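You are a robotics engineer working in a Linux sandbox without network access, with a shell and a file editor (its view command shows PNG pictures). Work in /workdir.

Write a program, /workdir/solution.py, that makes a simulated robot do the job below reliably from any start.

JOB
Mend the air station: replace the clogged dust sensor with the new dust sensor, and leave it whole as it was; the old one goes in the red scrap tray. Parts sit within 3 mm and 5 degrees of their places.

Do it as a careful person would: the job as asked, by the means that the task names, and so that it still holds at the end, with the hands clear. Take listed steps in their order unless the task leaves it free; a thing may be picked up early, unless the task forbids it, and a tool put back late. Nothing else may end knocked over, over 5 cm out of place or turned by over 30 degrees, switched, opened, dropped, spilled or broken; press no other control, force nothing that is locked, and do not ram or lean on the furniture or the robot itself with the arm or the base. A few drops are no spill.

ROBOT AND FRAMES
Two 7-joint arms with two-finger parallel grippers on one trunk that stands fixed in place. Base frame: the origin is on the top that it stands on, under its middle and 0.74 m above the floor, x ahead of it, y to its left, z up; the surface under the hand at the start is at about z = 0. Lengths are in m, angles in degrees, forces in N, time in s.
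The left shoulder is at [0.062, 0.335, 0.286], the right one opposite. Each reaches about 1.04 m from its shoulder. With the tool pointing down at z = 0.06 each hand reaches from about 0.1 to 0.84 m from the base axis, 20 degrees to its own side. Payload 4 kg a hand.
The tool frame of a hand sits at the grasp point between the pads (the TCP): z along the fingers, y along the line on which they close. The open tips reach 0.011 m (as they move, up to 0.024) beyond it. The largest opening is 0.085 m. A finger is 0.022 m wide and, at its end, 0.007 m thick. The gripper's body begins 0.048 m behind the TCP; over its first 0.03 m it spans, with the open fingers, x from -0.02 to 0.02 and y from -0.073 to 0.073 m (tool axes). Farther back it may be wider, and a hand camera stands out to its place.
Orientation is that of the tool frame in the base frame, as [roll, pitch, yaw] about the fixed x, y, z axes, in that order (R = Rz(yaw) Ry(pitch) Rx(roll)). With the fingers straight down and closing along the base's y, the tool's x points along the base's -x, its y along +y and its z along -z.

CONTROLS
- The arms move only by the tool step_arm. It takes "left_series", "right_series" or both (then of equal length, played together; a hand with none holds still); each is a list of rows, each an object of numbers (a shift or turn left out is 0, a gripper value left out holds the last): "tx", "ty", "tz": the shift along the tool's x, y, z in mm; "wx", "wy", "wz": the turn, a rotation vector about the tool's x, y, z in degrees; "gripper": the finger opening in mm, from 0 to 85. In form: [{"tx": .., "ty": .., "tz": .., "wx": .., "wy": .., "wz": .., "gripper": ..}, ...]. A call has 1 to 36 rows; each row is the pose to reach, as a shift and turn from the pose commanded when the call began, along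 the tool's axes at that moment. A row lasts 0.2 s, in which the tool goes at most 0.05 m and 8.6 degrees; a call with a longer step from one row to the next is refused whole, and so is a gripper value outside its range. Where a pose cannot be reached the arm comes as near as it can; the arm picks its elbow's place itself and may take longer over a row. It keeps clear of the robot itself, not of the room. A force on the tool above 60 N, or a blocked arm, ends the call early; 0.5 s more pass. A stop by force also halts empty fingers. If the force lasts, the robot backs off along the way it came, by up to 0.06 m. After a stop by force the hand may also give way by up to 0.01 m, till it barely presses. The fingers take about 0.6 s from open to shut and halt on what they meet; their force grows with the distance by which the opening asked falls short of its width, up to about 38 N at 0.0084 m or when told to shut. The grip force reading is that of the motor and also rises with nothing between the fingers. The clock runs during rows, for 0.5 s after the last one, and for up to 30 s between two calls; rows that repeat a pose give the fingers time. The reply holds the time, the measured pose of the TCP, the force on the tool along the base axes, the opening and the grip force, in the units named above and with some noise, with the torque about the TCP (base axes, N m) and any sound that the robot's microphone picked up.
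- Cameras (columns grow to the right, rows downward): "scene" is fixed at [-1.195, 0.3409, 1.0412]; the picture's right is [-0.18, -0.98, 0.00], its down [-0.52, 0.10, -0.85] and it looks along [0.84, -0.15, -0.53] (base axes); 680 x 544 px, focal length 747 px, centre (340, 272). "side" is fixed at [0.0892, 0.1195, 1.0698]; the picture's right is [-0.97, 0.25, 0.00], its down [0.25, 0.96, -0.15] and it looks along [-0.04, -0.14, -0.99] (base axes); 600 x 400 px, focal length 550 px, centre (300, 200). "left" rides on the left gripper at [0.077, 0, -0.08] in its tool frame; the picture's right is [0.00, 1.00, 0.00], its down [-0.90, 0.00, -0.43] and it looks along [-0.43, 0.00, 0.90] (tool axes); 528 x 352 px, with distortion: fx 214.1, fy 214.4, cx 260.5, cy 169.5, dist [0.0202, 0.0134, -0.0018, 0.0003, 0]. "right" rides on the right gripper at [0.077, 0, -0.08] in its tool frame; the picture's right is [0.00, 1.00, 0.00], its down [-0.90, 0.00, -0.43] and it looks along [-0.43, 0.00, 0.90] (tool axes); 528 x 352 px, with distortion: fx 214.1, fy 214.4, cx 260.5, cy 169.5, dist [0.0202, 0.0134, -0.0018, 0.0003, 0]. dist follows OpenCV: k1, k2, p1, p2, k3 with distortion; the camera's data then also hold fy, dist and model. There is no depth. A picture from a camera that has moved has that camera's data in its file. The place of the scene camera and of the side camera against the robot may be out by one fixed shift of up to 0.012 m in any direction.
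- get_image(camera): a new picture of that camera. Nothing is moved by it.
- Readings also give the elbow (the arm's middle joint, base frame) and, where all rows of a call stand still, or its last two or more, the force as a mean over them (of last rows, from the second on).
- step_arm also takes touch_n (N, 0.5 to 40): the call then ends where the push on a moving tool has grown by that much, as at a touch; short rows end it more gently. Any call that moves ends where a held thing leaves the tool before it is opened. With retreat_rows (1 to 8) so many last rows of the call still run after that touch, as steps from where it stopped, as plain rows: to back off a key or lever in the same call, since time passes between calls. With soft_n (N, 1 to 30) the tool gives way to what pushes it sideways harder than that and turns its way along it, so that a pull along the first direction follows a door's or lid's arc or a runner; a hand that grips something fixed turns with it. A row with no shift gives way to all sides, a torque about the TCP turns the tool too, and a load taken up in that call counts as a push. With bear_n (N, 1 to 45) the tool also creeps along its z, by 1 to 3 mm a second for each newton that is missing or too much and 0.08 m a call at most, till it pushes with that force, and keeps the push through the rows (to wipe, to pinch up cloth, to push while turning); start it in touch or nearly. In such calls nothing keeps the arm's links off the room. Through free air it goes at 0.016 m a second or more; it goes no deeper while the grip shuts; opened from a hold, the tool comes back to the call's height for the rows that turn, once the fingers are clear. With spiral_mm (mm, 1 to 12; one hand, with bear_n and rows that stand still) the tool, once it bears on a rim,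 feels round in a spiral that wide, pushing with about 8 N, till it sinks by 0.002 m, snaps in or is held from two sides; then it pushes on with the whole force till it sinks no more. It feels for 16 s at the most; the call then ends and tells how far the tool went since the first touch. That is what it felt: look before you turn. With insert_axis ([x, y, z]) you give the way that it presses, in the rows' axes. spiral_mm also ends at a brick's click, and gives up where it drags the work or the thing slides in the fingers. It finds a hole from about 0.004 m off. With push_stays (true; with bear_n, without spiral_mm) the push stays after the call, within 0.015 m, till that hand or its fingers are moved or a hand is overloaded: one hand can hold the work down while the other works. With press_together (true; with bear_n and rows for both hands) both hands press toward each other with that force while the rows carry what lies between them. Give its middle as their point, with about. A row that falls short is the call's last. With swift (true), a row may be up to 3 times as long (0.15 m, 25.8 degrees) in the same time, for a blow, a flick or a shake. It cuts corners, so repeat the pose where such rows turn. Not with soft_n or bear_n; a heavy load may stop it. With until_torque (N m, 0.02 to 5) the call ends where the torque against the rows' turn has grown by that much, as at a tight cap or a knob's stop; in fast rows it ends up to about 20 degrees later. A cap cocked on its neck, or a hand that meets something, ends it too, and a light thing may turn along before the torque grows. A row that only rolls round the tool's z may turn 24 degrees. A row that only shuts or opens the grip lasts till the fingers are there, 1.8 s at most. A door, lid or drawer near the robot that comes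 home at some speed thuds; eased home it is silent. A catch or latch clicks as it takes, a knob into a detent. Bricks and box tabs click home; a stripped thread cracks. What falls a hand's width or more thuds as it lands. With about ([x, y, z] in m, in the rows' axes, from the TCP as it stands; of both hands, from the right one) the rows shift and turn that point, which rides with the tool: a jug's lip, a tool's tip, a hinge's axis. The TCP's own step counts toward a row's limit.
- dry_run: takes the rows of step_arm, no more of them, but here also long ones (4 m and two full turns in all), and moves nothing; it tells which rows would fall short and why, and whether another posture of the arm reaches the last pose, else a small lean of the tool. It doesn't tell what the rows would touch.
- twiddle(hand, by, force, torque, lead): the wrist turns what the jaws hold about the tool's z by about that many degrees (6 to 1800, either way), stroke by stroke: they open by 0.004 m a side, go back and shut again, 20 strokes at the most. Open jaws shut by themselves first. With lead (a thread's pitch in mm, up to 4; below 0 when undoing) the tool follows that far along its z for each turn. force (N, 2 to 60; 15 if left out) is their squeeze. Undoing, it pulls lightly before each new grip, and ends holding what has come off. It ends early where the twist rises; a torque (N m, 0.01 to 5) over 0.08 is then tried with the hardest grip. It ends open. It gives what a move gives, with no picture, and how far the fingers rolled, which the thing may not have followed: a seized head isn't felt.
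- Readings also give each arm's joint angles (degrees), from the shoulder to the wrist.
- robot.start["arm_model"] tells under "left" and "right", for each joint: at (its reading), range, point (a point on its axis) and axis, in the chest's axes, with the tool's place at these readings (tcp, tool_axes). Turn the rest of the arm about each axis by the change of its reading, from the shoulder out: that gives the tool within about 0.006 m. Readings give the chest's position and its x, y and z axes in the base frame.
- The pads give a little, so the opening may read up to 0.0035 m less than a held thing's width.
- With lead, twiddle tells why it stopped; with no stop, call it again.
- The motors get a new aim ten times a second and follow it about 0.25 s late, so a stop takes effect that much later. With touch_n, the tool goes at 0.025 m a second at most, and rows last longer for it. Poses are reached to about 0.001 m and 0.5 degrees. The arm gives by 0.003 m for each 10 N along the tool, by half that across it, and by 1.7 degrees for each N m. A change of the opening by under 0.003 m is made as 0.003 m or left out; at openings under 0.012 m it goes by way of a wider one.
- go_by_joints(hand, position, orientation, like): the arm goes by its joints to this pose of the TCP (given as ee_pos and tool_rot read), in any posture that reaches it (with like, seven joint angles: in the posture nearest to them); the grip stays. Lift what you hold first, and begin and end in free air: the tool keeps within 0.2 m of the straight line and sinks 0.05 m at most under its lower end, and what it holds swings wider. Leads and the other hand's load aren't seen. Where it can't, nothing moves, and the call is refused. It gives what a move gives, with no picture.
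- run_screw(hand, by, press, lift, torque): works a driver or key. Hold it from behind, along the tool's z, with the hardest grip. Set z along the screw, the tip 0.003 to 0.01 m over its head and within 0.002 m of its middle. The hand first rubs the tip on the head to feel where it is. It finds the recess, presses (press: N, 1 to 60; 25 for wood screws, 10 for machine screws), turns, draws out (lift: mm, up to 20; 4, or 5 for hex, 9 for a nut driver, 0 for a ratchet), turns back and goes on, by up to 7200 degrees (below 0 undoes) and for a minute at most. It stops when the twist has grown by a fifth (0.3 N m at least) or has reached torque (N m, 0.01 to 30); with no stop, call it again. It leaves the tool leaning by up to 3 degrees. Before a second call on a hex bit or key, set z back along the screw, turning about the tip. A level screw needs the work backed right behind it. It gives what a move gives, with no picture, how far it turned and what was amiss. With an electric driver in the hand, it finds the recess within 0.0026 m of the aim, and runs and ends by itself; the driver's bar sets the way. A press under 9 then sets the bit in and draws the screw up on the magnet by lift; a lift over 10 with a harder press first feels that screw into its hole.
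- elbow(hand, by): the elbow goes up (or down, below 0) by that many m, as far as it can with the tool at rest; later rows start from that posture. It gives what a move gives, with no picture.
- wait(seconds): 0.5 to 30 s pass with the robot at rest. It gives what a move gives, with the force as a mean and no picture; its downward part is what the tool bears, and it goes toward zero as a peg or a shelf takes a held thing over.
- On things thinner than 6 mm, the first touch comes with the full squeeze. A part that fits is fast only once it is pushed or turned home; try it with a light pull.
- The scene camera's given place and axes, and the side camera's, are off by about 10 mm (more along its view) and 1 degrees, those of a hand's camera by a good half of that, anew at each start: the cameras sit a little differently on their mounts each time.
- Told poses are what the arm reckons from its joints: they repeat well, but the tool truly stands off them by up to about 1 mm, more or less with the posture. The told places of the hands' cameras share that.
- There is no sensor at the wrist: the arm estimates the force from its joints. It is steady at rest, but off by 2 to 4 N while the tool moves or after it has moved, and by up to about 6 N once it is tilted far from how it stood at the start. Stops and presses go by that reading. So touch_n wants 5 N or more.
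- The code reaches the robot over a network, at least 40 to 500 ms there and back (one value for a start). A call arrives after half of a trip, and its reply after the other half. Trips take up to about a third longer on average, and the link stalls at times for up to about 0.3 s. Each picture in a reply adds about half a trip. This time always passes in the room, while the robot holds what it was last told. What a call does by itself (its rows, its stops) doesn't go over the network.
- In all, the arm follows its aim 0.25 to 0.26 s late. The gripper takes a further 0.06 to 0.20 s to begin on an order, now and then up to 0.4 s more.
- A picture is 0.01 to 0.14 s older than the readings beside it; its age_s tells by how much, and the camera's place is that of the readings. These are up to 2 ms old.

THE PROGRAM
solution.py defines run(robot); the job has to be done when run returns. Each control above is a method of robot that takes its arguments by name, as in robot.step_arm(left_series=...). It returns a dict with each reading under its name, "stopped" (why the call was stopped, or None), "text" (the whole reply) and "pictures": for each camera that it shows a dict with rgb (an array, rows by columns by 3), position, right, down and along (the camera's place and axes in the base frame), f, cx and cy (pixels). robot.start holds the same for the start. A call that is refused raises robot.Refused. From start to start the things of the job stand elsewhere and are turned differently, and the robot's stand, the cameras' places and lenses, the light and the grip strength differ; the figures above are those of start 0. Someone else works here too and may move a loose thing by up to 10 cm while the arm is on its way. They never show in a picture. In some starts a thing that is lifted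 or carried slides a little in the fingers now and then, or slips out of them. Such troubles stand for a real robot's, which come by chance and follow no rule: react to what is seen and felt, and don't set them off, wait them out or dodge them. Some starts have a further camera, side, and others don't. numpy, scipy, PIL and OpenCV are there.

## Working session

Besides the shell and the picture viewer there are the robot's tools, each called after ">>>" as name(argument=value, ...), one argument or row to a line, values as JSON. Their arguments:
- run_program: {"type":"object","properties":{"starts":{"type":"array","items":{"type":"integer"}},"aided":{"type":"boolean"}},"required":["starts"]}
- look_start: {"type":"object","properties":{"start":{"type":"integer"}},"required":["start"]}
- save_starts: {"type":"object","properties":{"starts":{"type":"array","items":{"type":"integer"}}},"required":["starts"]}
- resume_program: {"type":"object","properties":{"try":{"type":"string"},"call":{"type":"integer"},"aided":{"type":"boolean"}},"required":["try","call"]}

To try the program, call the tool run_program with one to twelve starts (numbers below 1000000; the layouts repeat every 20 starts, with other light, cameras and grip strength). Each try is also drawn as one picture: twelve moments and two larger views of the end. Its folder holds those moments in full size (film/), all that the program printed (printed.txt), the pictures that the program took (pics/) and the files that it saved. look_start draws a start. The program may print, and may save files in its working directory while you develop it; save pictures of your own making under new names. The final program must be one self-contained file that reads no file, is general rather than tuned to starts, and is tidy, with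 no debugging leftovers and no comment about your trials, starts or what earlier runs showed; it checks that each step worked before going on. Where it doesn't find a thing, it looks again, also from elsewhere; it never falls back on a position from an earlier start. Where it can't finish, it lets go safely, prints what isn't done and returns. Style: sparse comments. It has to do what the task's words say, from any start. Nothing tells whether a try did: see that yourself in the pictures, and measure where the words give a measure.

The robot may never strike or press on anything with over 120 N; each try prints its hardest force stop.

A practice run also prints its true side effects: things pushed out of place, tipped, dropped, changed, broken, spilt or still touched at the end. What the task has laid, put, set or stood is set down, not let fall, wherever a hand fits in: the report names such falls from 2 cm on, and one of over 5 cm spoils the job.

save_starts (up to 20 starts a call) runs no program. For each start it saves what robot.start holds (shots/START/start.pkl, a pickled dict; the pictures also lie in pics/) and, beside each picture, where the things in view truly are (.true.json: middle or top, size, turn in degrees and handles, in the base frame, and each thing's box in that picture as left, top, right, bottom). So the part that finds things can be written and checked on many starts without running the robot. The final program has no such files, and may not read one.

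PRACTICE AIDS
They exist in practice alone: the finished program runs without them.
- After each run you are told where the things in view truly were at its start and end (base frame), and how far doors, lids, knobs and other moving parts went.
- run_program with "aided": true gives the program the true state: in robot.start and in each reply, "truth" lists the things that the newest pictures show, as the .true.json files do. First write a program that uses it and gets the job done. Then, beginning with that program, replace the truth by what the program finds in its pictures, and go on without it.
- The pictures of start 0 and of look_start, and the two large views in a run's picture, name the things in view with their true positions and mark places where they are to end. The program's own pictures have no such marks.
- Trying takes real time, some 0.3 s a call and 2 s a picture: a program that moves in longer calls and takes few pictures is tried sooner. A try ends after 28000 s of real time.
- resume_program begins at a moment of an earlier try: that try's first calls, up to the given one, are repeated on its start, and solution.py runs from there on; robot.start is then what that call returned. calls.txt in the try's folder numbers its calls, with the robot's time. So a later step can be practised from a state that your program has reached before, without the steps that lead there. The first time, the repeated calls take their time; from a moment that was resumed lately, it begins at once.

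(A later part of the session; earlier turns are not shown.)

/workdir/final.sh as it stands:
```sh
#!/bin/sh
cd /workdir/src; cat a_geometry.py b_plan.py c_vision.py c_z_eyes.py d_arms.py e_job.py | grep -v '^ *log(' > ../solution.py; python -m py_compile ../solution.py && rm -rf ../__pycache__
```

>>> run_program(
  starts=[31439,31442,31443,31444,31445,31446,31447,31448,31449,31450,31451,31452],
)

```text
start 31439: the program ran to its end; ended at 409 s after 243 calls; force stops 0; side effects: none; picture: runs/055_start31439/film.png
truly, at the start (base frame, m): air station base middle [0.22, 0.111, 0.024], turned -126.0 degrees; new dust sensor middle [0.135, 0.011, 0.011], turned -101.0 degrees; air station hood middle [0.22, 0.111, 0.032], turned -126.0 degrees; red scrap tray top [0.33, 0.04, 0.004], turned 42.0 degrees; red plug middle [0.515, 0.427, 0.006], turned 135.0 degrees; yellow plug middle [0.547, 0.394, 0.006], turned 135.0 degrees; orange power switch middle [0.541, 0.207, 0.089], slid to 0.0 (shut 0.0, open 0.016); red plug middle [0.483, 0.458, 0.006], turned 135.0 degrees; yellow plug middle [0.578, 0.363, 0.006], turned 135.0 degrees; green plug middle [0.443, 0.355, 0.006], turned -45.0 degrees; blue plug middle [0.476, 0.323, 0.006], turned -45.0 degrees; green plug middle [0.412, 0.386, 0.006], turned -45.0 degrees; blue plug middle [0.507, 0.292, 0.006], turned -45.0 degrees; scrap tray middle [0.33, 0.04, 0.011], turned 42.0 degrees; green patch lead middle [0.338, 0.281, 0.003]; blue patch lead middle [0.402, 0.218, 0.003]
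truly, at the end (base frame, m): air station base middle [0.22, 0.111, 0.024], turned -126.0 degrees; new dust sensor middle [0.221, 0.111, 0.026], turned -126.0 degrees; air station hood middle [0.22, 0.111, 0.032], turned -126.0 degrees; clogged dust sensor middle [0.33, 0.04, 0.015], turned -78.0 degrees; red scrap tray top [0.33, 0.04, 0.004], turned 42.0 degrees; green plug middle [0.443, 0.355, 0.006], turned -45.0 degrees; green plug middle [0.412, 0.386, 0.006], turned -45.0 degrees; green patch lead middle [0.338, 0.281, 0.003]; blue plug middle [0.476, 0.323, 0.006], turned -45.0 degrees; blue patch lead middle [0.402, 0.218, 0.003]; blue plug middle [0.507, 0.292, 0.006], turned -45.0 degrees; orange power switch middle [0.541, 0.207, 0.089], slid to 0.0 (shut 0.0, open 0.016); scrap tray middle [0.33, 0.04, 0.011], turned 42.0 degrees; red plug middle [0.515, 0.427, 0.006], turned 135.0 degrees; red plug middle [0.483, 0.458, 0.006], turned 135.0 degrees; yellow plug middle [0.547, 0.394, 0.006], turned 135.0 degrees
truly, parts that move: orange power switch slides from 0 (shut) to 16 (open) mm: 0 at the start, 0 to 0 on the way, 0 at the end
Trouble: the clogged sensor left the fingers.
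The air station is mended.

start 31442: the program ran to its end; ended at 330 s after 212 calls; force stops 0; side effects: none; picture: runs/055_start31442/film.png
truly, at the start (base frame, m): air station base middle [0.255, 0.097, 0.024], turned -137.0 degrees; new dust sensor middle [0.156, -0.061, 0.011], turned -62.0 degrees; air station hood middle [0.255, 0.097, 0.032], turned -137.0 degrees; red scrap tray top [0.303, -0.037, 0.004], turned -135.0 degrees; orange power switch middle [0.576, 0.242, 0.089], slid to 0.0 (shut 0.0, open 0.016); blue patch lead middle [0.437, 0.253, 0.003]; blue plug middle [0.542, 0.327, 0.006], turned -45.0 degrees; blue plug middle [0.511, 0.358, 0.006], turned -45.0 degrees; green patch lead middle [0.374, 0.317, 0.003]; green plug middle [0.478, 0.391, 0.006], turned -45.0 degrees; green plug middle [0.447, 0.422, 0.006], turned -45.0 degrees; yellow plug middle [0.613, 0.398, 0.006], turned 135.0 degrees; yellow plug middle [0.582, 0.429, 0.006], turned 135.0 degrees; red plug middle [0.55, 0.462, 0.006], turned 135.0 degrees; red plug middle [0.519, 0.493, 0.006], turned 135.0 degrees; patch chart middle [0.78, 0.161, 0.187], turned -135.0 degrees
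truly, at the end (base frame, m): air station base middle [0.254, 0.097, 0.024], turned -137.0 degrees; new dust sensor middle [0.254, 0.098, 0.026], turned -137.0 degrees; air station hood middle [0.254, 0.097, 0.032], turned -137.0 degrees; clogged dust sensor middle [0.302, -0.037, 0.015], turned 165.0 degrees; red scrap tray top [0.303, -0.037, 0.004], turned -135.0 degrees; scrap tray middle [0.303, -0.037, 0.011], turned -135.0 degrees; green patch lead middle [0.374, 0.317, 0.003]; blue patch lead middle [0.437, 0.253, 0.003]; orange power switch middle [0.576, 0.242, 0.089], slid to 0.0 (shut 0.0, open 0.016); green plug middle [0.478, 0.391, 0.006], turned -45.0 degrees; green plug middle [0.447, 0.422, 0.006], turned -45.0 degrees; red plug middle [0.519, 0.493, 0.006], turned 135.0 degrees; patch chart middle [0.78, 0.161, 0.187], turned -135.0 degrees
truly, parts that move: orange power switch slides from 0 (shut) to 16 (open) mm: 0 at the start, 0 to 0 on the way, 0 at the end
The air station is mended.

start 31443: the program ran to its end; ended at 415 s after 249 calls; force stops 0; side effects: none; picture: runs/055_start31443/film.png
truly, at the start (base frame, m): air station base middle [0.254, -0.02, 0.024], turned -83.0 degrees; new dust sensor middle [0.16, -0.143, 0.011], turned -76.0 degrees; air station hood middle [0.254, -0.02, 0.032], turned -83.0 degrees; red scrap tray top [0.417, -0.066, 0.004], turned -9.0 degrees; orange power switch middle [0.436, 0.279, 0.089], slid to 0.0 (shut 0.0, open 0.016); blue patch lead middle [0.33, 0.188, 0.003]; scrap tray middle [0.417, -0.066, 0.011], turned -9.0 degrees; patch chart middle [0.637, 0.365, 0.187], turned -90.0 degrees; green patch lead middle [0.24, 0.188, 0.003]; blue plug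 middle [0.352, 0.315, 0.006], turned 0.0 degrees; blue plug middle [0.308, 0.315, 0.006], turned 0.0 degrees; green plug middle [0.262, 0.315, 0.006], turned 0.0 degrees; green plug middle [0.218, 0.315, 0.006], turned 0.0 degrees; yellow plug middle [0.352, 0.416, 0.006], turned -180.0 degrees; yellow plug middle [0.308, 0.416, 0.006], turned -180.0 degrees; red plug middle [0.262, 0.416, 0.006], turned -180.0 degrees
truly, at the end (base frame, m): air station base middle [0.253, -0.021, 0.024], turned -83.0 degrees; new dust sensor middle [0.253, -0.021, 0.026], turned -83.0 degrees; air station hood middle [0.253, -0.021, 0.032], turned -83.0 degrees; clogged dust sensor middle [0.416, -0.066, 0.015], turned -69.0 degrees; red scrap tray top [0.417, -0.066, 0.004], turned -9.0 degrees; scrap tray middle [0.417, -0.066, 0.011], turned -9.0 degrees; blue patch lead middle [0.33, 0.188, 0.003]; green patch lead middle [0.24, 0.188, 0.003]; green plug middle [0.262, 0.315, 0.006], turned 0.0 degrees; blue plug middle [0.308, 0.315, 0.006], turned 0.0 degrees; green plug middle [0.218, 0.315, 0.006], turned 0.0 degrees; blue plug middle [0.352, 0.315, 0.006], turned 0.0 degrees; orange t-shirt middle [0.078, -0.514, 0.026], its own corners (two of the hem, then the upper outer ends) [[0.06, -0.506, 0.001], [0.094, -0.565, 0.001], [0.116, -0.601, 0.005], [0.012, -0.441, 0.001]], the middle of its top edge [0.079, -0.629, 0.001], 24% lying open; red plug middle [0.262, 0.416, 0.006], turned -180.0 degrees; yellow plug middle [0.308, 0.416, 0.006], turned -180.0 degrees
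truly, parts that move: orange power switch slides from 0 (shut) to 16 (open) mm: 0 at the start, 0 to 0 on the way, 0 at the end
The air station is mended.

start 31444: the program ran to its end; ended at 379 s after 211 calls; force stops 0; side effects: none; picture: runs/055_start31444/film.png
truly, at the start (base frame, m): air station base middle [0.206, -0.05, 0.024], turned -90.0 degrees; new dust sensor middle [0.47, -0.129, 0.011], turned 94.0 degrees; air station hood middle [0.206, -0.05, 0.032], turned -90.0 degrees; red scrap tray top [0.352, -0.006, 0.004], turned -11.0 degrees; orange power switch middle [0.436, 0.279, 0.089], slid to 0.0 (shut 0.0, open 0.016); patch chart middle [0.637, 0.365, 0.187], turned -90.0 degrees; scrap tray middle [0.352, -0.006, 0.011], turned -11.0 degrees; blue patch lead middle [0.33, 0.188, 0.003]; blue plug middle [0.352, 0.315, 0.006], turned 0.0 degrees
truly, at the end (base frame, m): air station base middle [0.207, -0.05, 0.024], turned -90.0 degrees; new dust sensor middle [0.207, -0.05, 0.026], turned 90.0 degrees; air station hood middle [0.207, -0.05, 0.032], turned -90.0 degrees; clogged dust sensor middle [0.352, -0.005, 0.015], turned -101.0 degrees; red scrap tray top [0.352, -0.006, 0.004], turned -11.0 degrees; scrap tray middle [0.352, -0.006, 0.011], turned -11.0 degrees; green patch lead middle [0.24, 0.188, 0.003]; orange power switch middle [0.436, 0.279, 0.089], slid to 0.0 (shut 0.0, open 0.016); blue patch lead middle [0.33, 0.188, 0.003]; blue plug middle [0.352, 0.315, 0.006], turned 0.0 degrees; patch chart middle [0.637, 0.365, 0.187], turned -90.0 degrees; blue plug middle [0.308, 0.315, 0.006], turned 0.0 degrees; green plug middle [0.218, 0.315, 0.006], turned 0.0 degrees; green plug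 middle [0.262, 0.315, 0.006], turned 0.0 degrees; yellow plug middle [0.352, 0.416, 0.006], turned -180.0 degrees; yellow plug middle [0.308, 0.416, 0.006], turned -180.0 degrees
truly, parts that move: orange power switch slides from 0 (shut) to 16 (open) mm: 0 at the start, 0 to 0 on the way, 0 at the end
The air station is mended.

start 31445: the program ran to its end; ended at 417 s after 259 calls; force stops 0; side effects: none; picture: runs/055_start31445/film.png
truly, at the start (base frame, m): air station base middle [0.209, 0.119, 0.024], turned -163.0 degrees; new dust sensor middle [0.137, -0.061, 0.011], turned -73.0 degrees; air station hood middle [0.209, 0.119, 0.032], turned -163.0 degrees; red scrap tray top [0.303, -0.037, 0.004], turned -135.0 degrees; orange power switch middle [0.576, 0.242, 0.089], slid to 0.0 (shut 0.0, open 0.016); scrap tray middle [0.303, -0.037, 0.011], turned -135.0 degrees; blue patch lead middle [0.437, 0.253, 0.003]; blue plug middle [0.511, 0.358, 0.006], turned -45.0 degrees; green patch lead middle [0.374, 0.317, 0.003]; green plug middle [0.478, 0.391, 0.006], turned -45.0 degrees; blue plug middle [0.542, 0.327, 0.006], turned -45.0 degrees; green plug middle [0.447, 0.422, 0.006], turned -45.0 degrees; yellow plug middle [0.582, 0.429, 0.006], turned 135.0 degrees; red plug middle [0.55, 0.462, 0.006], turned 135.0 degrees; yellow plug middle [0.613, 0.398, 0.006], turned 135.0 degrees; red plug middle [0.519, 0.493, 0.006], turned 135.0 degrees
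truly, at the end (base frame, m): air station base middle [0.21, 0.119, 0.024], turned -163.0 degrees; new dust sensor middle [0.209, 0.119, 0.026], turned 17.0 degrees; clamp bar middle [0.21, 0.12, 0.042], turned -164.0 degrees; air station hood middle [0.21, 0.119, 0.032], turned -163.0 degrees; clogged dust sensor middle [0.303, -0.037, 0.015], turned 165.0 degrees; red scrap tray top [0.303, -0.037, 0.004], turned -135.0 degrees; green patch lead middle [0.374, 0.317, 0.003]; blue patch lead middle [0.437, 0.253, 0.003]; orange power switch middle [0.576, 0.242, 0.089], slid to 0.0 (shut 0.0, open 0.016); green plug middle [0.478, 0.391, 0.006], turned -45.0 degrees; scrap tray middle [0.303, -0.037, 0.011], turned -135.0 degrees; green plug middle [0.447, 0.422, 0.006], turned -45.0 degrees; blue plug middle [0.511, 0.358, 0.006], turned -45.0 degrees; blue plug middle [0.542, 0.327, 0.006], turned -45.0 degrees; red plug middle [0.55, 0.462, 0.006], turned 135.0 degrees; red plug middle [0.519, 0.493, 0.006], turned 135.0 degrees
truly, parts that move: orange power switch slides from 0 (shut) to 16 (open) mm: 0 at the start, 0 to 0 on the way, 0 at the end
Trouble: the fingers did not close on the new sensor.
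The air station is mended.

start 31446: the program ran to its end; ended at 332 s after 209 calls; force stops 0; side effects: none; picture: runs/055_start31446/film.png
truly, at the start (base frame, m): air station base middle [0.206, 0.011, 0.024], turned -105.0 degrees; new dust sensor middle [0.428, -0.037, 0.011], turned 20.0 degrees; air station hood middle [0.206, 0.011, 0.032], turned -105.0 degrees; red scrap tray top [0.375, -0.147, 0.004], turned 170.0 degrees; orange power switch middle [0.436, 0.279, 0.089], slid to 0.0 (shut 0.0, open 0.016); scrap tray middle [0.375, -0.147, 0.011], turned 170.0 degrees; blue patch lead middle [0.33, 0.188, 0.003]; patch chart middle [0.637, 0.365, 0.187], turned -90.0 degrees; blue plug middle [0.352, 0.315, 0.006], turned 0.0 degrees; green patch lead middle [0.24, 0.188, 0.003]; blue plug middle [0.308, 0.315, 0.006], turned 0.0 degrees; green plug middle [0.262, 0.315, 0.006], turned 0.0 degrees; green plug middle [0.218, 0.315, 0.006], turned 0.0 degrees; yellow plug middle [0.352, 0.416, 0.006], turned -180.0 degrees; yellow plug middle [0.308, 0.416, 0.006], turned -180.0 degrees
truly, at the end (base frame, m): air station base middle [0.205, 0.011, 0.024], turned -105.0 degrees; new dust sensor middle [0.205, 0.011, 0.026], turned 75.0 degrees; air station hood middle [0.205, 0.011, 0.032], turned -105.0 degrees; clogged dust sensor middle [0.375, -0.147, 0.015], turned -100.0 degrees; red scrap tray top [0.375, -0.147, 0.004], turned 170.0 degrees; green patch lead middle [0.24, 0.188, 0.003]; blue patch lead middle [0.33, 0.188, 0.003]; orange power switch middle [0.436, 0.279, 0.089], slid to 0.0 (shut 0.0, open 0.016); scrap tray middle [0.375, -0.147, 0.011], turned 170.0 degrees; green plug middle [0.218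, 0.315, 0.006], turned 0.0 degrees; blue plug middle [0.308, 0.315, 0.006], turned 0.0 degrees; blue plug middle [0.352, 0.315, 0.006], turned 0.0 degrees; green plug middle [0.262, 0.315, 0.006], turned 0.0 degrees; yellow plug middle [0.308, 0.416, 0.006], turned -180.0 degrees; yellow plug middle [0.352, 0.416, 0.006], turned -180.0 degrees; red plug middle [0.262, 0.416, 0.006], turned -180.0 degrees
truly, parts that move: orange power switch slides from 0 (shut) to 16 (open) mm: 0 at the start, 0 to 0 on the way, 0 at the end
The air station is mended.

start 31447: the program ran to its end; ended at 350 s after 221 calls; force stops 0; side effects: none; picture: runs/055_start31447/film.png
truly, at the start (base frame, m): air station base middle [0.272, 0.11, 0.024], turned -139.0 degrees; new dust sensor middle [0.223, -0.042, 0.011], turned -48.0 degrees; air station hood middle [0.272, 0.11, 0.032], turned -139.0 degrees; red scrap tray top [0.341, 0.018, 0.004], turned 125.0 degrees; orange power switch middle [0.576, 0.242, 0.089], slid to 0.0 (shut 0.0, open 0.016); scrap tray middle [0.341, 0.018, 0.011], turned 125.0 degrees; blue plug middle [0.511, 0.358, 0.006], turned -45.0 degrees; green plug middle [0.478, 0.391, 0.006], turned -45.0 degrees; blue plug middle [0.542, 0.327, 0.006], turned -45.0 degrees; green plug middle [0.447, 0.422, 0.006], turned -45.0 degrees; yellow plug middle [0.582, 0.429, 0.006], turned 135.0 degrees; red plug middle [0.55, 0.462, 0.006], turned 135.0 degrees; yellow plug middle [0.613, 0.398, 0.006], turned 135.0 degrees; red plug middle [0.519, 0.493, 0.006], turned 135.0 degrees; blue patch lead middle [0.437, 0.253, 0.003]; green patch lead middle [0.374, 0.317, 0.003]
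truly, at the end (base frame, m): air station base middle [0.272, 0.11, 0.024], turned -139.0 degrees; new dust sensor middle [0.272, 0.11, 0.026], turned -139.0 degrees; air station hood middle [0.272, 0.11, 0.032], turned -139.0 degrees; clogged dust sensor middle [0.342, 0.02, 0.015], turned -145.0 degrees; red scrap tray top [0.341, 0.018, 0.004], turned 125.0 degrees; green patch lead middle [0.374, 0.317, 0.003]; blue patch lead middle [0.437, 0.253, 0.003]; green plug middle [0.478, 0.391, 0.006], turned -45.0 degrees; green plug middle [0.447, 0.422, 0.006], turned -45.0 degrees; blue plug middle [0.511, 0.358, 0.006], turned -45.0 degrees; scrap tray middle [0.341, 0.018, 0.011], turned 125.0 degrees; orange power switch middle [0.576, 0.242, 0.089], slid to 0.0 (shut 0.0, open 0.016); blue plug middle [0.542, 0.327, 0.006], turned -45.0 degrees; red plug middle [0.55, 0.462, 0.006], turned 135.0 degrees; red plug middle [0.519, 0.493, 0.006], turned 135.0 degrees; yellow plug middle [0.582, 0.429, 0.006], turned 135.0 degrees
truly, parts that move: orange power switch slides from 0 (shut) to 16 (open) mm: 0 at the start, 0 to 0 on the way, 0 at the end
The air station is mended.

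start 31448: the program ran to its end; ended at 315 s after 205 calls; force stops 0; side effects: none; picture: runs/055_start31448/film.png
truly, at the start (base frame, m): air station base middle [0.212, -0.072, 0.024], turned -114.0 degrees; new dust sensor middle [0.308, 0.051, 0.011], turned 174.0 degrees; air station hood middle [0.212, -0.072, 0.032], turned -114.0 degrees; red scrap tray top [0.371, -0.191, 0.004], turned -121.0 degrees; orange power switch middle [0.436, 0.279, 0.089], slid to 0.0 (shut 0.0, open 0.016); patch chart middle [0.637, 0.365, 0.187], turned -90.0 degrees; scrap tray middle [0.371, -0.191, 0.011], turned -121.0 degrees; blue patch lead middle [0.33, 0.188, 0.003]
truly, at the end (base frame, m): air station base middle [0.212, -0.073, 0.024], turned -114.0 degrees; new dust sensor middle [0.212, -0.073, 0.026], turned 66.0 degrees; air station hood middle [0.212, -0.073, 0.032], turned -115.0 degrees; clogged dust sensor middle [0.37, -0.191, 0.015], turned -60.0 degrees; red scrap tray top [0.371, -0.191, 0.004], turned -121.0 degrees; scrap tray middle [0.371, -0.191, 0.011], turned -121.0 degrees; green patch lead middle [0.24, 0.188, 0.003]; blue patch lead middle [0.33, 0.188, 0.003]; orange power switch middle [0.436, 0.279, 0.089], slid to 0.0 (shut 0.0, open 0.016); green plug middle [0.262, 0.315, 0.006], turned 0.0 degrees; green plug middle [0.218, 0.315, 0.006], turned 0.0 degrees; blue plug middle [0.308, 0.315, 0.006], turned 0.0 degrees; orange t-shirt middle [0.078, -0.514, 0.026], its own corners (two of the hem, then the upper outer ends) [[0.06, -0.506, 0.001], [0.094, -0.565, 0.001], [0.116, -0.601, 0.005], [0.012, -0.441, 0.001]], the middle of its top edge [0.079, -0.629, 0.001], 24% lying open; blue plug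 middle [0.352, 0.315, 0.006], turned 0.0 degrees
truly, parts that move: orange power switch slides from 0 (shut) to 16 (open) mm: 0 at the start, 0 to 0 on the way, 0 at the end
The air station is mended.

start 31449: the program ran to its end; ended at 405 s after 237 calls; force stops 0; side effects: none; picture: runs/055_start31449/film.png
truly, at the start (base frame, m): air station base middle [0.237, 0.192, 0.024], turned -161.0 degrees; new dust sensor middle [0.053, 0.126, 0.011], turned 100.0 degrees; air station hood middle [0.237, 0.192, 0.032], turned -161.0 degrees; red scrap tray top [0.2, 0.016, 0.004], turned 157.0 degrees; red plug middle [0.448, 0.564, 0.006], turned 135.0 degrees; green plug middle [0.377, 0.492, 0.006], turned -45.0 degrees; red plug middle [0.479, 0.533, 0.006], turned 135.0 degrees; green plug middle [0.408, 0.461, 0.006], turned -45.0 degrees; yellow plug middle [0.512, 0.5, 0.006], turned 135.0 degrees; blue plug middle [0.44, 0.429, 0.006], turned -45.0 degrees; scrap tray middle [0.2, 0.016, 0.011], turned 157.0 degrees; yellow plug middle [0.543, 0.469, 0.006], turned 135.0 degrees; blue plug middle [0.471, 0.398, 0.006], turned -45.0 degrees; orange power switch middle [0.506, 0.313, 0.089], slid to 0.0 (shut 0.0, open 0.016); green patch lead middle [0.303, 0.388, 0.003]; blue patch lead middle [0.366, 0.324, 0.003]
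truly, at the end (base frame, m): air station base middle [0.237, 0.191, 0.024], turned -161.0 degrees; new dust sensor middle [0.237, 0.192, 0.026], turned 19.0 degrees; air station hood middle [0.237, 0.191, 0.032], turned -161.0 degrees; clogged dust sensor middle [0.201, 0.017, 0.015], turned -143.0 degrees; red scrap tray top [0.2, 0.016, 0.004], turned 157.0 degrees; green plug middle [0.377, 0.492, 0.006], turned -45.0 degrees; green patch lead middle [0.303, 0.388, 0.003]; blue patch lead middle [0.366, 0.324, 0.003]; scrap tray middle [0.2, 0.016, 0.011], turned 157.0 degrees; red plug middle [0.479, 0.533, 0.006], turned 135.0 degrees; orange power switch middle [0.506, 0.313, 0.089], slid to 0.0 (shut 0.0, open 0.016)
truly, parts that move: orange power switch slides from 0 (shut) to 16 (open) mm: 0 at the start, 0 to 0 on the way, 0 at the end
The air station is mended.

start 31450: the program ran to its end; ended at 338 s after 209 calls; force stops 0; side effects: none; picture: runs/055_start31450/film.png
truly, at the start (base frame, m): air station base middle [0.316, 0.093, 0.024], turned -104.0 degrees; new dust sensor middle [0.147, 0.201, 0.011], turned -88.0 degrees; air station hood middle [0.316, 0.093, 0.032], turned -104.0 degrees; red scrap tray top [0.237, -0.059, 0.004], turned 70.0 degrees; red plug middle [0.519, 0.493, 0.006], turned 135.0 degrees; red plug middle [0.55, 0.462, 0.006], turned 135.0 degrees; yellow plug middle [0.582, 0.429, 0.006], turned 135.0 degrees; green plug middle [0.447, 0.422, 0.006], turned -45.0 degrees; green plug middle [0.478, 0.391, 0.006], turned -45.0 degrees; yellow plug middle [0.613, 0.398, 0.006], turned 135.0 degrees; blue plug middle [0.511, 0.358, 0.006], turned -45.0 degrees; blue plug middle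 [0.542, 0.327, 0.006], turned -45.0 degrees; orange power switch middle [0.576, 0.242, 0.089], slid to 0.0 (shut 0.0, open 0.016); green patch lead middle [0.374, 0.317, 0.003]; scrap tray middle [0.237, -0.059, 0.011], turned 70.0 degrees; blue patch lead middle [0.437, 0.253, 0.003]
truly, at the end (base frame, m): air station base middle [0.316, 0.092, 0.024], turned -104.0 degrees; new dust sensor middle [0.316, 0.092, 0.026], turned -104.0 degrees; air station hood middle [0.316, 0.092, 0.032], turned -104.0 degrees; clogged dust sensor middle [0.237, -0.059, 0.015], turned -50.0 degrees; red scrap tray top [0.237, -0.059, 0.004], turned 70.0 degrees; green plug middle [0.447, 0.422, 0.006], turned -45.0 degrees; green plug middle [0.478, 0.391, 0.006], turned -45.0 degrees; green patch lead middle [0.374, 0.317, 0.003]; blue plug middle [0.511, 0.358, 0.006], turned -45.0 degrees; red plug middle [0.519, 0.493, 0.006], turned 135.0 degrees; scrap tray middle [0.237, -0.059, 0.011], turned 70.0 degrees; blue patch lead middle [0.437, 0.253, 0.003]; blue plug middle [0.542, 0.327, 0.006], turned -45.0 degrees; orange power switch middle [0.576, 0.242, 0.089], slid to 0.0 (shut 0.0, open 0.016)
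truly, parts that move: orange power switch slides from 0 (shut) to 16 (open) mm: 0 at the start, 0 to 0 on the way, 0 at the end
The air station is mended.

start 31451: the program ran to its end; ended at 302 s after 203 calls; force stops 0; side effects: none; picture: runs/055_start31451/film.png
truly, at the start (base frame, m): air station base middle [0.238, -0.12, 0.024], turned -68.0 degrees; new dust sensor middle [0.273, 0.059, 0.011], turned 122.0 degrees; air station hood middle [0.238, -0.12, 0.032], turned -68.0 degrees; red scrap tray top [0.386, -0.203, 0.004], turned 3.0 degrees; scrap tray middle [0.386, -0.203, 0.011], turned 3.0 degrees; orange power switch middle [0.436, 0.279, 0.089], slid to 0.0 (shut 0.0, open 0.016); patch chart middle [0.637, 0.365, 0.187], turned -90.0 degrees; blue patch lead middle [0.33, 0.188, 0.003]
truly, at the end (base frame, m): air station base middle [0.238, -0.12, 0.024], turned -68.0 degrees; new dust sensor middle [0.237, -0.12, 0.026], turned 112.0 degrees; air station hood middle [0.238, -0.12, 0.032], turned -68.0 degrees; clogged dust sensor middle [0.386, -0.203, 0.015], turned -86.0 degrees; red scrap tray top [0.386, -0.203, 0.004], turned 3.0 degrees; scrap tray middle [0.386, -0.203, 0.011], turned 3.0 degrees; green patch lead middle [0.24, 0.188, 0.003]; blue patch lead middle [0.33, 0.188, 0.003]; green plug middle [0.218, 0.315, 0.006], turned 0.0 degrees; green plug middle [0.262, 0.315, 0.006], turned 0.0 degrees; blue plug middle [0.308, 0.315, 0.006], turned 0.0 degrees; red plug middle [0.218, 0.416, 0.006], turned -180.0 degrees; orange power switch middle [0.436, 0.279, 0.089], slid to 0.0 (shut 0.0, open 0.016); blue plug middle [0.352, 0.315, 0.006], turned 0.0 degrees
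truly, parts that move: orange power switch slides from 0 (shut) to 16 (open) mm: 0 at the start, 0 to 0 on the way, 0 at the end
The air station is mended.

start 31452: the program ran to its end; ended at 408 s after 219 calls; force stops 0; side effects: none; picture: runs/055_start31452/film.png
truly, at the start (base frame, m): air station base middle [0.193, 0.137, 0.024], turned -180.0 degrees; new dust sensor middle [0.319, 0.032, 0.011], turned -124.0 degrees; air station hood middle [0.193, 0.137, 0.032], turned -180.0 degrees; red scrap tray top [0.257, -0.055, 0.004], turned 28.0 degrees; green plug middle [0.447, 0.422, 0.006], turned -45.0 degrees; orange power switch middle [0.576, 0.242, 0.089], slid to 0.0 (shut 0.0, open 0.016); scrap tray middle [0.257, -0.055, 0.011], turned 28.0 degrees; green plug middle [0.478, 0.391, 0.006], turned -45.0 degrees; blue plug middle [0.511, 0.358, 0.006], turned -45.0 degrees; red plug middle [0.519, 0.493, 0.006], turned 135.0 degrees; red plug middle [0.55, 0.462, 0.006], turned 135.0 degrees; green patch lead middle [0.374, 0.317, 0.003]; blue plug middle [0.542, 0.327, 0.006], turned -45.0 degrees; yellow plug middle [0.582, 0.429, 0.006], turned 135.0 degrees; blue patch lead middle [0.437, 0.253, 0.003]; yellow plug middle [0.613, 0.398, 0.006], turned 135.0 degrees
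truly, at the end (base frame, m): air station base middle [0.193, 0.138, 0.024], turned -180.0 degrees; new dust sensor middle [0.193, 0.138, 0.026], turned -180.0 degrees; air station hood middle [0.193, 0.138, 0.032], turned -180.0 degrees; clogged dust sensor middle [0.257, -0.056, 0.015], turned 149.0 degrees; red scrap tray top [0.257, -0.055, 0.004], turned 28.0 degrees; green patch lead middle [0.374, 0.317, 0.003]; blue patch lead middle [0.437, 0.253, 0.003]; green plug middle [0.478, 0.391, 0.006], turned -45.0 degrees; green plug middle [0.447, 0.422, 0.006], turned -45.0 degrees; blue plug middle [0.511, 0.358, 0.006], turned -45.0 degrees; orange power switch middle [0.576, 0.242, 0.089], slid to 0.0 (shut 0.0, open 0.016); blue plug middle [0.542, 0.327, 0.006], turned -45.0 degrees; red plug middle [0.55, 0.462, 0.006], turned 135.0 degrees; red plug middle [0.519, 0.493, 0.006], turned 135.0 degrees; yellow plug middle [0.582, 0.429, 0.006], turned 135.0 degrees; scrap tray middle [0.257, -0.055, 0.011], turned 28.0 degrees
truly, parts that move: orange power switch slides from 0 (shut) to 16 (open) mm: 0 at the start, 0 to 0 on the way, 0 at the end
The air station is mended.
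```

```bash
cd /workdir && grep -n -B6 -A12 "did not close" runs/055_start31445/log.txt | cut -c1-200; echo; grep -n -B4 -A10 "left the fingers" runs/055_start31439/log.txt | cut -c1-200; grep -h "^seat\|^push" runs/055_*/log.txt | awk '{print $1,$2,$3,$4}' | grep seat | sort | uniq -c; ./final.sh; md5sum solution.py; cp solution.py /tmp/final_v3.py; awk 'length>120' solution.py | wc -l; wc -l solution.py; grep -n "log(\|open(\|pickle\|truth" solution.py; python -m pyflakes solution.py 2>&1 | head
```

```text
34-set down old 0.0037
35-  p26 c121 r confirm<let_go | tray s0.92 v0.85 c0.86 x1 u0.6  
36-confirm old 0.67 1.0 1.0 [-0.6 -0.2 -1.7  1.1  2.1 -0.6]
37-transfer new base 0.7 ('right', 0.034, 8)
38-  p27 c127 r reach | new s1.00 v1.00 c1.00 x1 u0.6  
39-  p28 c129 r reach | new s1.00 v1.00 c0.85 x1 u0.6  
40:## Trouble: the fingers did not close on the new sensor.
41-  p29 c135 r recover<run | new s0.99 v1.00 c0.86 x0 u0.5 CHANGE  
42-transfer new base 2.2 ('left', 0.034, 8)
43-  p30 c143 l calibrate | base s1.00 v0.95 c0.93 x0 u2.2  
44-  p31 c147 l calibrate | base s0.94 v0.99 c0.77 x1 u1.9  
45-  p32 c151 l calibrate | base s0.95 v0.89 c0.88 x1 u1.2  
46-  p33 c156 l calibrate | base s0.96 v0.96 c0.83 x0 u0.9  
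47-  p34 c165 l reach | new s1.00 v1.00 c1.00 x1 u0.9  
48-  p35 c167 l reach | new s1.00 v1.00 c0.95 x1 u0.9  
49-  p36 c176 l hover | new s0.93 v1.00 c0.93 x1; base s0.96 v0.68 c0.74 x0 u0.7  
50-  p37 c178 l hover | new s0.96 v1.00 c0.92 x0; base s0.85 v0.60 c0.75 x1 u0.7  
51-  p38 c182 l look_at_load<seat<put | new s0.99 v0.85 c0.86 x1 u0.7  
52-seat new 0 0 [0.  0.6 0.2] [-0.1  0.2  0.2] 0.3 -0.8 True

29-  p20 c103 r confirm<let_go | bar s1.00 v1.00 c0.99 x0 u0.6  
30-transfer old tray 0.2 ('right', 0.034, 0)
31-  p21 c106 r reach | base s1.00 v0.73 c0.87 x0 u0.6  
32-  p22 c108 r reach | base s0.93 v0.80 c0.94 x0 u0.6  
33:## Trouble: the clogged sensor left the fingers.
34-find old [(0.95, 14, 0.95, 1.0), (0.95, 14, 0.95, 1.0), (0.95, 14, 0.95, 1.0), (0.95, 14, 0.95, 1.0)]
35-settle old None [0.2313 0.1062 0.032 ] 0 0 0.021
36-  p23 c115 r recover<run | old s0.95 v0.95 c1.00 x0 u0.6 CHANGE 3.6s 
37-transfer old tray 0.2 ('right', 0.034, 0)
38-  p24 c118 r reach | old s0.75 v1.00 c1.00 x1 u0.6  
39-  p25 c120 r reach | old s0.84 v0.91 c1.00 x0 u0.6  
40-  p26 c126 r look_at_load<put<advance | old s0.58 v1.00 c0.79 x0 u0.6  
41-   elbow right False 0.043
42-  p27 c130 r hover | old s0.72 v1.00 c0.85 x1; tray s0.98 v0.81 c0.97 x1 u0.6  
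43-  p28 c132 r hover | old s0.84 v1.00 c0.78 x4 u0.6  
     12 seat bar 0 0
     12 seat hood 0 0
     12 seat new 0 0
69a11fe3fc81e74501bbb4437f2c4f63  solution.py
0
1985 solution.py
python3.13: No module named pyflakes
```

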